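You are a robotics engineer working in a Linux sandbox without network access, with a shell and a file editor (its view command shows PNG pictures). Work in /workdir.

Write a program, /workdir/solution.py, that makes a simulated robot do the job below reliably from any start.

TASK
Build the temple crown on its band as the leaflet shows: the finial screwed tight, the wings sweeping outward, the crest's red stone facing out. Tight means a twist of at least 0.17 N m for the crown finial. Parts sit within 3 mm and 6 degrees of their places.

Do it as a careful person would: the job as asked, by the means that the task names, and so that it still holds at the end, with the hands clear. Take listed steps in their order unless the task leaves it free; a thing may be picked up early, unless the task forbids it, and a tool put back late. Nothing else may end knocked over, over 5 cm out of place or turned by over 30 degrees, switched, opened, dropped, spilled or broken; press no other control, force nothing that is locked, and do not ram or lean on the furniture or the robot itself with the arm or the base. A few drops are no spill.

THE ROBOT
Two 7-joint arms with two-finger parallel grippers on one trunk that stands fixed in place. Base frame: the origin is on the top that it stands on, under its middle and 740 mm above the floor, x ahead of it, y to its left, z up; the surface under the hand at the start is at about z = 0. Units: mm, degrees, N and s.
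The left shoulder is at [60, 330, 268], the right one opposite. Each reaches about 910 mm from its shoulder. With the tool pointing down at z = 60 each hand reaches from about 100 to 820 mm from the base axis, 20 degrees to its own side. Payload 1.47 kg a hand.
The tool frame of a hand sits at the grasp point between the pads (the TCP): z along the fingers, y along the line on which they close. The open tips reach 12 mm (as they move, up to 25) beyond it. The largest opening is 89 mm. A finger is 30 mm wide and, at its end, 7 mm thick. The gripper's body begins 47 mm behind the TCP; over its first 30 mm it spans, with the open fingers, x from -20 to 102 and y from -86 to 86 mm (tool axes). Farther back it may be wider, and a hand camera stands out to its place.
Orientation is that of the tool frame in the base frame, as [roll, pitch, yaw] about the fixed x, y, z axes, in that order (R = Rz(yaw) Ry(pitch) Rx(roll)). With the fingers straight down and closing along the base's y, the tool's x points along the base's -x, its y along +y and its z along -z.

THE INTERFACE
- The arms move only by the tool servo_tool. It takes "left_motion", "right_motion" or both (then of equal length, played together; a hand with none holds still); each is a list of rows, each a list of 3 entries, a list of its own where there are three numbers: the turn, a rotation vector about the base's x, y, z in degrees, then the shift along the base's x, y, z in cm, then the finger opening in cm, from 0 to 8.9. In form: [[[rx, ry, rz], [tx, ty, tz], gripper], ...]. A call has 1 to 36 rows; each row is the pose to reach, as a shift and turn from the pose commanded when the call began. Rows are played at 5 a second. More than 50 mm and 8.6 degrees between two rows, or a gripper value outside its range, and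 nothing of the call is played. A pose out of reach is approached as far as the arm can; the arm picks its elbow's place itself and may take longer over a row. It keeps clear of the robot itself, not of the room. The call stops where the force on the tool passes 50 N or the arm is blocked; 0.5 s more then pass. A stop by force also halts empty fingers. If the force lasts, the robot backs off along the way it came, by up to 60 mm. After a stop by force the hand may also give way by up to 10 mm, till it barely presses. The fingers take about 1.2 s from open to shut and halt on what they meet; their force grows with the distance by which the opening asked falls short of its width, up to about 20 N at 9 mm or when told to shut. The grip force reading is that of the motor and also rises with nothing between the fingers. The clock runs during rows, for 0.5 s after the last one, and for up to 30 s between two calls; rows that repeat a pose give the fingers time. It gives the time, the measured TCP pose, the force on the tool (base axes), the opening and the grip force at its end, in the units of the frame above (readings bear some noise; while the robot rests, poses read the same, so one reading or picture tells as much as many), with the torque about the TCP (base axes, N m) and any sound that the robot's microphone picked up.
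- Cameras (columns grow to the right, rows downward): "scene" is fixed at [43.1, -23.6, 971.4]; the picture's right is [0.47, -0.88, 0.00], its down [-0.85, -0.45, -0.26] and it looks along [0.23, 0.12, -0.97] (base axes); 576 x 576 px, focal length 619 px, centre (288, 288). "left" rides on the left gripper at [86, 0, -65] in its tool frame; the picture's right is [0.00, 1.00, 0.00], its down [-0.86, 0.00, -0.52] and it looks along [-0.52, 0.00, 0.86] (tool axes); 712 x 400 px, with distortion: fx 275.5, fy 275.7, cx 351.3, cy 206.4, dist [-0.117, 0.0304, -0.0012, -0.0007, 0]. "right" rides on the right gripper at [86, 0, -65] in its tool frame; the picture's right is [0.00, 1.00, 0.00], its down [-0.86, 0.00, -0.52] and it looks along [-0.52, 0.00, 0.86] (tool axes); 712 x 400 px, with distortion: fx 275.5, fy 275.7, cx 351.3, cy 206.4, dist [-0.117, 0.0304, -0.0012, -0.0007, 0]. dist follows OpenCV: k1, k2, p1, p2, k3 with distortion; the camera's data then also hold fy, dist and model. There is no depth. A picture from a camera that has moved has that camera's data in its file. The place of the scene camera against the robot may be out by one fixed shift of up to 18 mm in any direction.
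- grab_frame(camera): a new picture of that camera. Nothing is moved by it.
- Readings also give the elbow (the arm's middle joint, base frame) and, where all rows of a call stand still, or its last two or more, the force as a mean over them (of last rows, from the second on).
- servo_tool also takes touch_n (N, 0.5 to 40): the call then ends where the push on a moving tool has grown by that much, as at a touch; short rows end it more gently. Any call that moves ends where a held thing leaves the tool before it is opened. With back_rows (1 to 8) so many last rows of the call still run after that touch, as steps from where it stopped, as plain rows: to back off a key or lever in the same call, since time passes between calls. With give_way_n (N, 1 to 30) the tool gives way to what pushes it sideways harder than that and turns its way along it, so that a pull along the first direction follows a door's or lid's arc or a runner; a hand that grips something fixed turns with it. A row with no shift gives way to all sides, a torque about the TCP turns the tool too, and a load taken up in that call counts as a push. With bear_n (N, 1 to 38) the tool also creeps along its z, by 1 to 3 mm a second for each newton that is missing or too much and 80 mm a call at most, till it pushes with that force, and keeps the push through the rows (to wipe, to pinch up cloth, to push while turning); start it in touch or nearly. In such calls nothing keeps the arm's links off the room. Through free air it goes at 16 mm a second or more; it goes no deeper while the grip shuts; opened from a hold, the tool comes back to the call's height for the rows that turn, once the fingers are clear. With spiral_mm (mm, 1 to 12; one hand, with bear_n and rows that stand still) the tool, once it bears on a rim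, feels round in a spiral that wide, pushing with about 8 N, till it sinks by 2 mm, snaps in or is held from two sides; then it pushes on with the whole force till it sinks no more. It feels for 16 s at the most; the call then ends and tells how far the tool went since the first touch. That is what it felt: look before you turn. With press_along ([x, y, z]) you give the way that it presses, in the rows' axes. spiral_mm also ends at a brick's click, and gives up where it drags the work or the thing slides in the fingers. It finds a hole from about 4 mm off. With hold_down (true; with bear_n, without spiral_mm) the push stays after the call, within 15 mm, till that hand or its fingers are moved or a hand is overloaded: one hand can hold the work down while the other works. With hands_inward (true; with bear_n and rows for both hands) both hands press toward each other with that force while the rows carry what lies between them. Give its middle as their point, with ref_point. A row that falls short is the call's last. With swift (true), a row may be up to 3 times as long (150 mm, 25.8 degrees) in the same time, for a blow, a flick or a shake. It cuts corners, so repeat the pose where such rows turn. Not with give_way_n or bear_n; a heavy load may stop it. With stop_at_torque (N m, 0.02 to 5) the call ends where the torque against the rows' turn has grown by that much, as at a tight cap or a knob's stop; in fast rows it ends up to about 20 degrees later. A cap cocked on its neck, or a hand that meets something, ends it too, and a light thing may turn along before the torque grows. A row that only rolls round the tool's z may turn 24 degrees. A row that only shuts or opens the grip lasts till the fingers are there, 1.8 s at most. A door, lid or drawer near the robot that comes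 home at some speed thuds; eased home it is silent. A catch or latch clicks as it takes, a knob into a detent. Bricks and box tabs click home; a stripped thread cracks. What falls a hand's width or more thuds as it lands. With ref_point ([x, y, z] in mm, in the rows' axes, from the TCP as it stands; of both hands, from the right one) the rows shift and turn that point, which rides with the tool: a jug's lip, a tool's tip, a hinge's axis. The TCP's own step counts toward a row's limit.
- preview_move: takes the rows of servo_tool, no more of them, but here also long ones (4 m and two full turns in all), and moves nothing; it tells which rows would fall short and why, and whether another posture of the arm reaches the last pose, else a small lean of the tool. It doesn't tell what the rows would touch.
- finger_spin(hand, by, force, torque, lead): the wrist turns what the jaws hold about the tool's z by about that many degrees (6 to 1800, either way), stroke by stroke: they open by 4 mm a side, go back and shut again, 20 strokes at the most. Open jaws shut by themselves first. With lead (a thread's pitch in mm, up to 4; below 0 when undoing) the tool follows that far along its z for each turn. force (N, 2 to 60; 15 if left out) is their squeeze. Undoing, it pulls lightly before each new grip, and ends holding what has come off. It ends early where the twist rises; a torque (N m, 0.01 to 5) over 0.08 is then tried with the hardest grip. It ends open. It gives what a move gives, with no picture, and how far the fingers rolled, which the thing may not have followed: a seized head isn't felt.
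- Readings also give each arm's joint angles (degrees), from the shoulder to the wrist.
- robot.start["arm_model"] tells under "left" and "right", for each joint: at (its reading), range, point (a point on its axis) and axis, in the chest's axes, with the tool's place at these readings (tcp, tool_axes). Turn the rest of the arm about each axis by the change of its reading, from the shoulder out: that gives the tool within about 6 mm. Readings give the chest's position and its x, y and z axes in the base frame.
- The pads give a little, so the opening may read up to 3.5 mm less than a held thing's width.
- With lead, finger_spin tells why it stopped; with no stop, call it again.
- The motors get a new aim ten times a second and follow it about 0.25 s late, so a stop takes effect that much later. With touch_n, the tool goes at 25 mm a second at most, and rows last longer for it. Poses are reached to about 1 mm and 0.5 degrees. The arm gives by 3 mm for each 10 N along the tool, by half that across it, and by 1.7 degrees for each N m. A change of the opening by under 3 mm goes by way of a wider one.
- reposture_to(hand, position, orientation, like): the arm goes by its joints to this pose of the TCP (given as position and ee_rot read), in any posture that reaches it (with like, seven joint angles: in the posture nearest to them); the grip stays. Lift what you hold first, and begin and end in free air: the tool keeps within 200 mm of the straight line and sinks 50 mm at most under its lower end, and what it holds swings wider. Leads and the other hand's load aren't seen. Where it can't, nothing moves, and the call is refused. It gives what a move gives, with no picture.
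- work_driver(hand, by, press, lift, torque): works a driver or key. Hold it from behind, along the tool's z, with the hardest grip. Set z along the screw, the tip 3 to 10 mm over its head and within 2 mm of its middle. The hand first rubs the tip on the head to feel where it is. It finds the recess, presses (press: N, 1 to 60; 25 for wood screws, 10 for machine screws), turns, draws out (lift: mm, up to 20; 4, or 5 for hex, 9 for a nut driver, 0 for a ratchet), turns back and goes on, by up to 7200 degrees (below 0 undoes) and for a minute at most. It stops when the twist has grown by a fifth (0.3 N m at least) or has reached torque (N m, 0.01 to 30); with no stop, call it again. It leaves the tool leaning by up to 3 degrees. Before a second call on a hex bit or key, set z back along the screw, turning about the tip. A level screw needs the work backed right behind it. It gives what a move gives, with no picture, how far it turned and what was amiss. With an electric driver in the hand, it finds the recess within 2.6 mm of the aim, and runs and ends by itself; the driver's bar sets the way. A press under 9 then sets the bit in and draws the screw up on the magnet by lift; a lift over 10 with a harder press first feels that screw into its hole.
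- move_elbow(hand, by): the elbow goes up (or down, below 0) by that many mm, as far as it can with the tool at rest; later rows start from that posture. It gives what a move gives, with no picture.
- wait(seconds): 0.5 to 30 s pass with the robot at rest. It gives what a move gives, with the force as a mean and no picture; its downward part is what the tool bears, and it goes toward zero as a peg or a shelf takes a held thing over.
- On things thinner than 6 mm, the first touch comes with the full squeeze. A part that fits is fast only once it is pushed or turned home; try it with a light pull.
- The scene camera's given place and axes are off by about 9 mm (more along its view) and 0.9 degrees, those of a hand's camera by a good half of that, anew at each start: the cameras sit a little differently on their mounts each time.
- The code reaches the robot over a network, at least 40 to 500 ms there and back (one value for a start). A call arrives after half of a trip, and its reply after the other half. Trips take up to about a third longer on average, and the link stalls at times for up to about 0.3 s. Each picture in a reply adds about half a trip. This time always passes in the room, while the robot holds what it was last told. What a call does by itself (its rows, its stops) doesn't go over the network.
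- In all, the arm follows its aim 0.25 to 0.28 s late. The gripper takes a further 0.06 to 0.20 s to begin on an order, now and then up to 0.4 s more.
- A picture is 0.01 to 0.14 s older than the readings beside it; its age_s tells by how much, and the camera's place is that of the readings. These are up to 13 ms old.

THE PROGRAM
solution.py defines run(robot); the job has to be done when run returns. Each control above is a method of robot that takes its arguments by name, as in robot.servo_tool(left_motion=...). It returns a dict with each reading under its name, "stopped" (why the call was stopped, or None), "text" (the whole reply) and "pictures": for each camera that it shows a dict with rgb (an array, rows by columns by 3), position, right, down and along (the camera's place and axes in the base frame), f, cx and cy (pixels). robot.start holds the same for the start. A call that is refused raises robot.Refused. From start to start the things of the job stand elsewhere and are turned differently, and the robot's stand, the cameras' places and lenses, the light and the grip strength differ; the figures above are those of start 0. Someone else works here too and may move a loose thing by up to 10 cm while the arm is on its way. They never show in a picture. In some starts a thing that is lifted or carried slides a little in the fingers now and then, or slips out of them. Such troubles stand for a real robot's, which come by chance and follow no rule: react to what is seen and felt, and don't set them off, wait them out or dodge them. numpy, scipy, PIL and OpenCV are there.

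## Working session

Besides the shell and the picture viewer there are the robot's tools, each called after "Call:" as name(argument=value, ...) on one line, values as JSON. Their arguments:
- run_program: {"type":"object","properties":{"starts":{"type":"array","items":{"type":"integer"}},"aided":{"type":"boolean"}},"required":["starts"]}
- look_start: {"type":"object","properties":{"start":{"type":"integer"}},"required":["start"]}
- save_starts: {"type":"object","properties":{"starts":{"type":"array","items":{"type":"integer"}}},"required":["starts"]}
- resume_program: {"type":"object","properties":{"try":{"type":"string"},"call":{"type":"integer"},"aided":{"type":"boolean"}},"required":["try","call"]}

Start 0 reads:
clock: 0.0
left_position: [382.8, 260.1, 307.5]
left_ee_rot: [180.0, 0.0, -180.0]
left_contact_force: [0.0, 0.3, 0.0]
left_wrist_torque: [-0.01, 0.02, -0.03]
left_width: 88.9
left_grasp_force: 0.0
left_joint angles: [34.4, -30.8, -17.3, 130.9, -8.9, 78.9, -158.8]
left_elbow: [-21.6, 404.5, 544.3]
right_position: [371.4, -124.6, 313.1]
right_ee_rot: [180.0, 0.0, -180.0]
right_contact_force: [0.6, 0.3, -0.2]
right_wrist_torque: [-0.05, 0.01, -0.01]
right_width: 88.9
right_grasp_force: 0.0
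right_joint angles: [49.3, -21.3, -13.2, 123.5, -4.9, 77.4, -142.0]
right_elbow: [30.8, -381.5, 560.4]
chest position: [-0.0, 0.2, 267.9]
chest axes: [[1.0, 0.0, 0.0], [0.0, 1.0, 0.0], [0.0, 0.0, 1.0]]
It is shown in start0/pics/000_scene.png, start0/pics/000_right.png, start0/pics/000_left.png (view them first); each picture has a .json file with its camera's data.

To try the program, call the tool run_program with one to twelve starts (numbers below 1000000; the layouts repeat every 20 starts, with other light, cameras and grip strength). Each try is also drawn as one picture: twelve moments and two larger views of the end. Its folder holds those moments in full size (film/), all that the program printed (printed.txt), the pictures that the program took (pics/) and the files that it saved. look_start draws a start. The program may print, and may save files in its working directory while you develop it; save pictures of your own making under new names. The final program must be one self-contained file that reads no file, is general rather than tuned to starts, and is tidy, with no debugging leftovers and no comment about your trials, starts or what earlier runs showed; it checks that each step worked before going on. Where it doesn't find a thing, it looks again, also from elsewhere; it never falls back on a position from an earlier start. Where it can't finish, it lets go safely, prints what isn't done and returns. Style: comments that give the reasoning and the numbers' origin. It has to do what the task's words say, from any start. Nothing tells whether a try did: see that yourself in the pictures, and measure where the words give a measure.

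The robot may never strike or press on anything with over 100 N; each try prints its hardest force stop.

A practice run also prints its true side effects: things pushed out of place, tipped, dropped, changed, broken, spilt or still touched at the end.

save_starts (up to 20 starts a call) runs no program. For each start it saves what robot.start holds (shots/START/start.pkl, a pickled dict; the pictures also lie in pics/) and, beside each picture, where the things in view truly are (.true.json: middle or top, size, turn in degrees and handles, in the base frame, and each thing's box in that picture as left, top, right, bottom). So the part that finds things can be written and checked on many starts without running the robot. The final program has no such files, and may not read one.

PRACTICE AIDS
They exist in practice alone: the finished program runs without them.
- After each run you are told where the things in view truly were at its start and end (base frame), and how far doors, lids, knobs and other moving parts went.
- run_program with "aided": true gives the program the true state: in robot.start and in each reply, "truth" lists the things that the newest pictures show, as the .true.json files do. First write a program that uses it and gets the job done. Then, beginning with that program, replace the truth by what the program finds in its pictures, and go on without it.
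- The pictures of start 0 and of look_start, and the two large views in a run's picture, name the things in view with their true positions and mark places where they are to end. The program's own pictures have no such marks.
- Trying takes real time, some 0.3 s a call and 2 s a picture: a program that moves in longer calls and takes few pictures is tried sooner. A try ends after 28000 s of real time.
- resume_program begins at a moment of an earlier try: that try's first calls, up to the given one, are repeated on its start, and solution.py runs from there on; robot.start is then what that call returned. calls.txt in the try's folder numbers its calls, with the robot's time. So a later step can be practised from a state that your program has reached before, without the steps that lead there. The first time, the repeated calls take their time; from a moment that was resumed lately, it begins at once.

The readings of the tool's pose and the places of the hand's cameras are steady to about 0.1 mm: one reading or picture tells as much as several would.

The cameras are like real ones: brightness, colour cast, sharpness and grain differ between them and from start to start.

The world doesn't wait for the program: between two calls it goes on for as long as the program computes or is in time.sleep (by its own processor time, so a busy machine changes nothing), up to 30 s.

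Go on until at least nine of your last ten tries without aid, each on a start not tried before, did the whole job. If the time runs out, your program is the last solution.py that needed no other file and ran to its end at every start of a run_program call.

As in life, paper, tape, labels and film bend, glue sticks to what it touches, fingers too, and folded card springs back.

```bash
cd /workdir; ls -laR . | head -50; cat start0/pics/*.json
```

```text
.:
total 16
drwxr-xr-x  4 agent agent 4096 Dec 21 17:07 .
drwxr-xr-x 22 root  root  4096 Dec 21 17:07 ..
drwxr-xr-x  2 agent agent 4096 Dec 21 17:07 pics
drwxr-xr-x  3 agent agent 4096 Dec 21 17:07 start0

./pics:
total 8
drwxr-xr-x 2 agent agent 4096 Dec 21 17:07 .
drwxr-xr-x 4 agent agent 4096 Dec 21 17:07 ..

./start0:
total 12
drwxr-xr-x 3 agent agent 4096 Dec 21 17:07 .
drwxr-xr-x 4 agent agent 4096 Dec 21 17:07 ..
drwxr-xr-x 2 agent agent 4096 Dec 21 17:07 pics

./start0/pics:
total 1268
drwxr-xr-x 2 agent agent   4096 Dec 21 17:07 .
drwxr-xr-x 3 agent agent   4096 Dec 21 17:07 ..
-rw-r--r-- 1 agent agent    271 Jan  1  1970 000_left.json
-rw-r--r-- 1 agent agent 380905 Jan  1  1970 000_left.png
-rw-r--r-- 1 agent agent    271 Jan  1  1970 000_right.json
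-rw-r--r-- 1 agent agent 368363 Jan  1  1970 000_right.png
-rw-r--r-- 1 agent agent    194 Jan  1  1970 000_scene.json
-rw-r--r-- 1 agent agent 527533 Jan  1  1970 000_scene.png
{"position": [296.5, 260.7, 371.2], "right": [-0.001, 1.0, 0.0021], "down": [0.8565, -0.0002, 0.5161], "along": [0.5161, 0.0023, -0.8565], "f": 275.5, "cx": 351.3, "cy": 206.4, "fy": 275.7, "dist": [-0.117, 0.0304, -0.0012, -0.0007, 0], "model": "radial", "age_s": 0.047}{"position": [285.8, -124.5, 377.7], "right": [-0.0011, 1.0, 0.0024], "down": [0.8565, -0.0002, 0.516], "along": [0.516, 0.0026, -0.8565], "f": 275.5, "cx": 351.3, "cy": 206.4, "fy": 275.7, "dist": [-0.117, 0.0304, -0.0012, -0.0007, 0], "model": "radial", "age_s": 0.022}{"position": [43.1, -23.6, 971.4], "right": [0.4668, -0.8844, 0.0], "down": [-0.8538, -0.4506, -0.2608], "along": [0.2307, 0.1218, -0.9654], "f": 619.0, "cx": 288.0, "cy": 288.0, "age_s": 0.067}
```

View /workdir/start0/pics/000_scene.png

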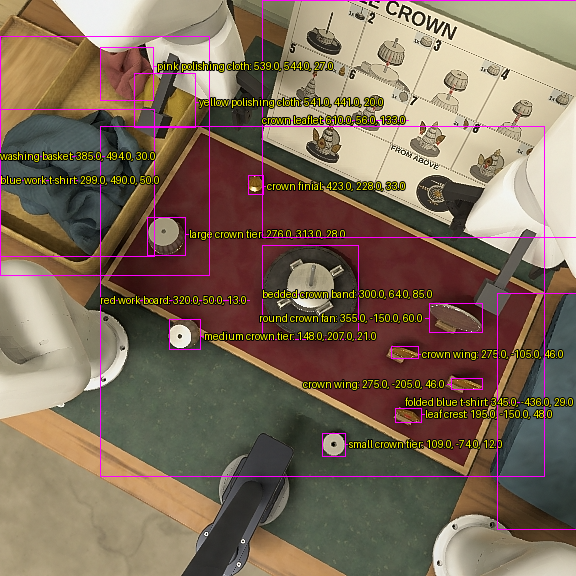

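View /workdir/start0/pics/000_right.png

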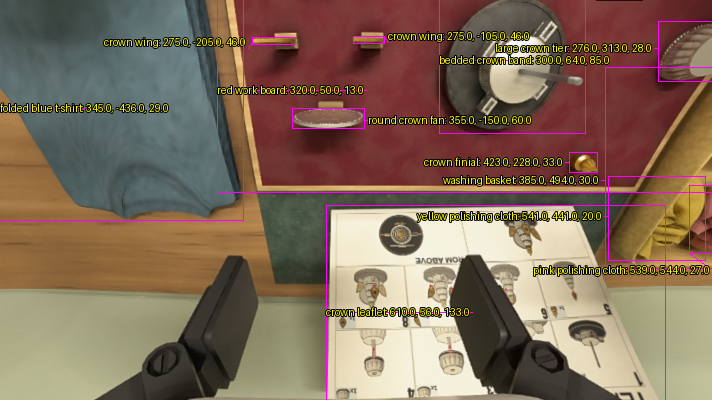

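View /workdir/start0/pics/000_left.png

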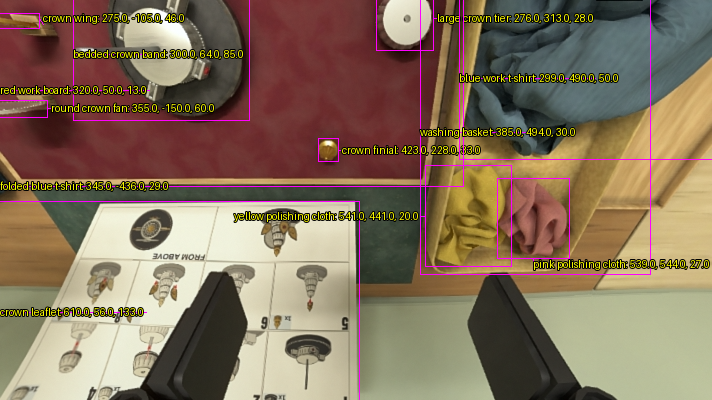

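Call:
save_starts(starts=[0,1,2,3,4,5,6,7,8,9,10,11,12,13,14,15,16,17,18,19])

```text
shots/0: start.pkl, pics/000_scene.true.json, pics/000_right.true.json, pics/000_left.true.json
shots/1: start.pkl, pics/000_scene.true.json, pics/000_right.true.json, pics/000_left.true.json
shots/2: start.pkl, pics/000_scene.true.json, pics/000_right.true.json, pics/000_left.true.json
shots/3: start.pkl, pics/000_scene.true.json, pics/000_right.true.json, pics/000_left.true.json
shots/4: start.pkl, pics/000_scene.true.json, pics/000_right.true.json, pics/000_left.true.json
shots/5: start.pkl, pics/000_scene.true.json, pics/000_right.true.json, pics/000_left.true.json
shots/6: start.pkl, pics/000_scene.true.json, pics/000_right.true.json, pics/000_left.true.json
shots/7: start.pkl, pics/000_scene.true.json, pics/000_right.true.json, pics/000_left.true.json
shots/8: start.pkl, pics/000_scene.true.json, pics/000_right.true.json, pics/000_left.true.json
shots/9: start.pkl, pics/000_scene.true.json, pics/000_right.true.json, pics/000_left.true.json
shots/10: start.pkl, pics/000_scene.true.json, pics/000_right.true.json, pics/000_left.true.json
shots/11: start.pkl, pics/000_scene.true.json, pics/000_right.true.json, pics/000_left.true.json
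shots/12: start.pkl, pics/000_scene.true.json, pics/000_right.true.json, pics/000_left.true.json
shots/13: start.pkl, pics/000_scene.true.json, pics/000_right.true.json, pics/000_left.true.json
shots/14: start.pkl, pics/000_scene.true.json, pics/000_right.true.json, pics/000_left.true.json
shots/15: start.pkl, pics/000_scene.true.json, pics/000_right.true.json, pics/000_left.true.json
shots/16: start.pkl, pics/000_scene.true.json, pics/000_right.true.json, pics/000_left.true.json
shots/17: start.pkl, pics/000_scene.true.json, pics/000_right.true.json, pics/000_left.true.json
shots/18: start.pkl, pics/000_scene.true.json, pics/000_right.true.json, pics/000_left.true.json
shots/19: start.pkl, pics/000_scene.true.json, pics/000_right.true.json, pics/000_left.true.json
```

Call:
look_start(start=1)

```text
clock: 0.0
left_position: [380.6, 91.7, 355.8]
left_ee_rot: [180.0, 0.0, 180.0]
left_contact_force: [-0.9, -0.5, 0.2]
left_wrist_torque: [0.02, -0.03, 0.01]
left_width: 88.6
left_grasp_force: 0.2
left_joint angles: [48.1, -15.3, -9.7, 111.6, -2.6, 83.5, -141.0]
left_elbow: [49.7, 355.0, 561.3]
right_position: [383.7, -258.9, 334.9]
right_ee_rot: [-180.0, 0.0, -179.9]
right_contact_force: [0.9, 0.4, 0.2]
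right_wrist_torque: [-0.01, 0.0, -0.02]
right_width: 88.7
right_grasp_force: 0.2
right_joint angles: [74.0, -43.6, -41.3, 124.6, -27.1, 90.9, -139.0]
right_elbow: [47.6, -508.2, 506.8]
chest position: [-0.1, 0.0, 268.1]
chest axes: [[1.0, 0.0004, 0.0], [-0.0004, 1.0, 0.0], [0.0, 0.0, 1.0]]
pictures: runs/002_start1/pics/000_scene.png, runs/002_start1/pics/000_right.png, runs/002_start1/pics/000_left.png
```

```bash
cd /workdir; ls shots/0 shots/0/pics runs/*; cat shots/0/pics/000_scene.true.json; echo; python3 -c "
import pickle
d=pickle.load(open('shots/0/start.pkl','rb'))
for k,v in d.items():
    if k=='pictures':
        for c,p in v.items():
            print(c,{a:(b if a!='rgb' else b.shape) for a,b in p.items()})
    else: print(k,repr(v))
"; nproc; free -g; python3 -c "import cv2,scipy,numpy,sys;print(cv2.__version__,scipy.__version__,numpy.__version__,sys.version)"; pip list 2>/dev/null
```

```text
runs/002_start1:
pics

shots/0:
pics
start.pkl

shots/0/pics:
000_left.json
000_left.png
000_left.true.json
000_right.json
000_right.png
000_right.true.json
000_scene.json
000_scene.png
000_scene.true.json
{"time_s": 0.0, "things": [{"name": "bedded crown band", "centre": [300.0, 64.0, 85.0], "size": [150.0, 150.0, 146.0], "yaw": 149.0, "tilt": 0, "foot_top_z": [12.0, 158.0], "box": [262, 245, 358, 339]}, {"name": "large crown tier", "centre": [276.0, 313.0, 28.0], "size": [56.0, 56.0, 31.0], "yaw": 8.0, "tilt": 0, "foot_top_z": [12.0, 43.0], "box": [147, 217, 185, 255]}, {"name": "medium crown tier", "centre": [148.0, 207.0, 21.0], "size": [44.0, 44.0, 27.0], "yaw": -132.0, "tilt": 24, "foot_top_z": [-4.0, 47.0], "box": [169, 319, 200, 349]}, {"name": "small crown tier", "centre": [109.0, -74.0, 12.0], "size": [32.0, 32.0, 23.0], "yaw": -55.0, "tilt": 180, "foot_top_z":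 [0.0, 23.0], "box": [322, 433, 345, 456]}, {"name": "round crown fan", "centre": [355.0, -150.0, 60.0], "size": [82.0, 4.0, 94.0], "yaw": -90.0, "tilt": 0, "foot_top_z": [13.0, 107.0], "box": [429, 303, 482, 332]}, {"name": "leaf crest", "centre": [195.0, -150.0, 48.0], "size": [39.0, 4.0, 69.0], "yaw": -90.0, "tilt": 0, "foot_top_z": [13.0, 82.0], "box": [395, 408, 421, 422]}, {"name": "crown wing", "centre": [275.0, -105.0, 46.0], "size": [36.0, 4.0, 65.0], "yaw": -90.0, "tilt": 0, "foot_top_z": [13.0, 78.0], "box": [391, 346, 418, 358]}, {"name": "crown wing", "centre": [275.0, -205.0, 46.0], "size": [36.0, 4.0, 65.0], "yaw": -90.0, "tilt": 0, "foot_top_z": [13.0, 78.0], "box": [451, 378, 482, 389]}, {"name": "crown finial", "centre": [423.0, 228.0, 33.0], "size": [25.0, 25.0, 42.0], "yaw": 144.0, "tilt": 0, "foot_top_z": [12.0, 54.0], "box": [248, 175, 263, 194]}, {"name": "red work board", "centre": [320.0, 50.0, 13.0], "size": [640.0, 320.0, 26.0], "yaw": -90.0, "tilt": 0, "foot_top_z": [0.0, 26.0], "box": [100, 126, 544, 476]}, {"name": "blue work t-shirt", "centre": [299.0, 490.0, 50.0], "corners": [[196.0, 395.0, 19.0], [394.0, 410.0, 9.0], [417.0, 537.0, 13.0], [213.0, 577.0, 71.0]], "top_z": 145.0, "box": [0, 109, 154, 256]}, {"name": "crown leaflet", "centre": [610.0, 56.0, 133.0], "size": [420.0, 193.0, 265.0], "yaw": -89.0, "tilt": 0, "foot_top_z": [0.0, 265.0], "box": [262, 0, 576, 237]}, {"name": "yellow polishing cloth", "centre": [541.0, 441.0, 20.0], "corners": [[459.0, 399.0, 22.0], [596.0, 385.0, 5.0], [572.0, 500.0, 31.0], [468.0, 496.0, 5.0]], "top_z": 57.0, "box": [134, 73, 195, 127]}, {"name": "washing basket", "centre": [385.0, 494.0, 30.0], "size": [228.0, 450.0, 60.0], "yaw": -90.0, "tilt": 0, "foot_top_z": [0.0, 60.0], "box": [0, 36, 209, 275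]}, {"name": "folded blue t-shirt", "centre": [345.0, -436.0, 29.0], "size": [286.0, 372.0, 20.0], "yaw": -90.0, "tilt": 0, "foot_top_z": [20.0, 39.0], "box": [497, 293, 576, 529]}, {"name": "pink polishing cloth", "centre": [539.0, 544.0, 27.0], "corners": [[463.0, 526.0, 25.0], [536.0, 485.0, 26.0], [605.0, 595.0, 26.0], [551.0, 603.0, 43.0]], "top_z": 63.0, "box": [100, 47, 153, 100]}]}
stopped None
text 'clock: 0.0\nleft_position: [382.8, 260.1, 307.5]\nleft_ee_rot: [180.0, 0.0, -180.0]\nleft_contact_force: [0.0, 0.3, 0.0]\nleft_wrist_torque: [-0.01, 0.02, -0.03]\nleft_width: 88.9\nleft_grasp_force: 0.0\nleft_joint angles: [34.4, -30.8, -17.3, 130.9, -8.9, 78.9, -158.8]\nleft_elbow: [-21.6, 404.5, 544.3]\nright_position: [371.4, -124.6, 313.1]\nright_ee_rot: [180.0, 0.0, -180.0]\nright_contact_force: [0.6, 0.3, -0.2]\nright_wrist_torque: [-0.05, 0.01, -0.01]\nright_width: 88.9\nright_grasp_force: 0.0\nright_joint angles: [49.3, -21.3, -13.2, 123.5, -4.9, 77.4, -142.0]\nright_elbow: [30.8, -381.5, 560.4]\nchest position: [-0.0, 0.2, 267.9]\nchest axes: [[1.0, 0.0, 0.0], [0.0, 1.0, 0.0], [0.0, 0.0, 1.0]]'
clock 0.0
left_position [382.8, 260.1, 307.5]
left_ee_rot [180.0, 0.0, -180.0]
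left_contact_force [0.0, 0.3, 0.0]
left_wrist_torque [-0.01, 0.02, -0.03]
left_width 88.9
left_grasp_force 0.0
left_joint angles [34.4, -30.8, -17.3, 130.9, -8.9, 78.9, -158.8]
left_elbow [-21.6, 404.5, 544.3]
right_position [371.4, -124.6, 313.1]
right_ee_rot [180.0, 0.0, -180.0]
right_contact_force [0.6, 0.3, -0.2]
right_wrist_torque [-0.05, 0.01, -0.01]
right_width 88.9
right_grasp_force 0.0
right_joint angles [49.3, -21.3, -13.2, 123.5, -4.9, 77.4, -142.0]
right_elbow [30.8, -381.5, 560.4]
chest position [-0.0, 0.2, 267.9]
chest axes [[1.0, 0.0, 0.0], [0.0, 1.0, 0.0], [0.0, 0.0, 1.0]]
scene {'position': array([ 43.1, -23.6, 971.4]), 'right': array([ 0.4668, -0.8844,  0.    ]), 'down': array([-0.8538, -0.4506, -0.2608]), 'along': array([ 0.2307,  0.1218, -0.9654]), 'f': 619.0, 'cx': 288.0, 'cy': 288.0, 'age_s': 0.067, 'rgb': (576, 576, 3)}
right {'position': array([ 285.8, -124.5,  377.7]), 'right': array([-0.0011,  1.    ,  0.0024]), 'down': array([ 8.565e-01, -2.000e-04,  5.160e-01]), 'along': array([ 0.516 ,  0.0026, -0.8565]), 'f': 275.5, 'cx': 351.3, 'cy': 206.4, 'fy': 275.7, 'dist': array([-0.117 ,  0.0304, -0.0012, -0.0007,  0.    ]), 'model': 'radial', 'age_s': 0.022, 'rgb': (400, 712, 3)}
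left {'position': array([296.5, 260.7, 371.2]), 'right': array([-0.001 ,  1.    ,  0.0021]), 'down': array([ 8.565e-01, -2.000e-04,  5.161e-01]), 'along': array([ 0.5161,  0.0023, -0.8565]), 'f': 275.5, 'cx': 351.3, 'cy': 206.4, 'fy': 275.7, 'dist': array([-0.117 ,  0.0304, -0.0012, -0.0007,  0.    ]), 'model': 'radial', 'age_s': 0.047, 'rgb': (400, 712, 3)}
arm_model {'left': {'at': [34.42, -30.81, -17.26, 130.93, -8.91, 78.86, -158.79], 'range': [[-175.0, 175.0], [-116.0, 118.0], [-175.0, 175.0], [-3.0, 181.0], [-175.0, 175.0], [-95.0, 178.0], [-175.0, 175.0]], 'point': [[60.0, 330.0, 0.0], [60.0, 330.0, 0.0], [-63.8, 414.8, 251.7], [-19.4, 403.3, 277.4], [312.0, 287.6, 286.3], [312.0, 287.6, 286.3], [382.8, 260.1, 189.3]], 'axis': [[0.0, 0.0, -1.0], [0.5653, 0.8249, 0.0], [0.4224, -0.2895, -0.8589], [0.3295, 0.9318, -0.152], [-0.9147, 0.355, 0.1933], [0.3618, 0.9322, 0.0001], [0.0, -0.0001, 1.0]], 'slides': [False, False, False, False, False, False, False], 'tcp': [382.8, 260.1, 39.5], 'tool_axes': [[-1.0, 0.0001, 0.0], [0.0001, 1.0, 0.0001], [0.0, 0.0001, -1.0]]}, 'right': {'at': [49.31, -21.3, -13.25, 123.46, -4.88, 77.36, -141.99], 'range': [[-175.0, 175.0], [-116.0, 118.0], [-175.0, 175.0], [-3.0, 181.0], [-175.0, 175.0], [-95.0, 178.0], [-175.0, 175.0]], 'point': [[60.0, -330.0, 0.0], [60.0, -330.0, 0.0], [-9.4, -410.7, 273.0], [30.8, -382.4, 291.6], [311.5, -171.4, 292.0], [311.5, -171.4, 292.0], [371.3, -124.6, 195.0]], 'axis': [[0.0, 0.0, 1.0], [-0.7583, 0.6519, 0.0], [-0.2368, -0.2755, 0.9317], [-0.5989, 0.7965, 0.0832], [0.7688, 0.601, -0.2188], [-0.6159, 0.7879, 0.0002], [0.0, 0.0002, -1.0]], 'slides': [False, False, False, False, False, False, False], 'tcp': [371.3, -124.6, 45.2], 'tool_axes': [[-1.0, -0.0001, 0.0], [-0.0001, 1.0, 0.0002], [0.0, 0.0002, -1.0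]]}}
2
               total        used        free      shared  buff/cache   available
Mem:               3           0           3           0           0           3
Swap:              0           0           0
4.12.0 1.16.1 2.3.5 3.13.15 (main, Aug  5 2026, 12:25:43) [GCC 15.3.0]
```

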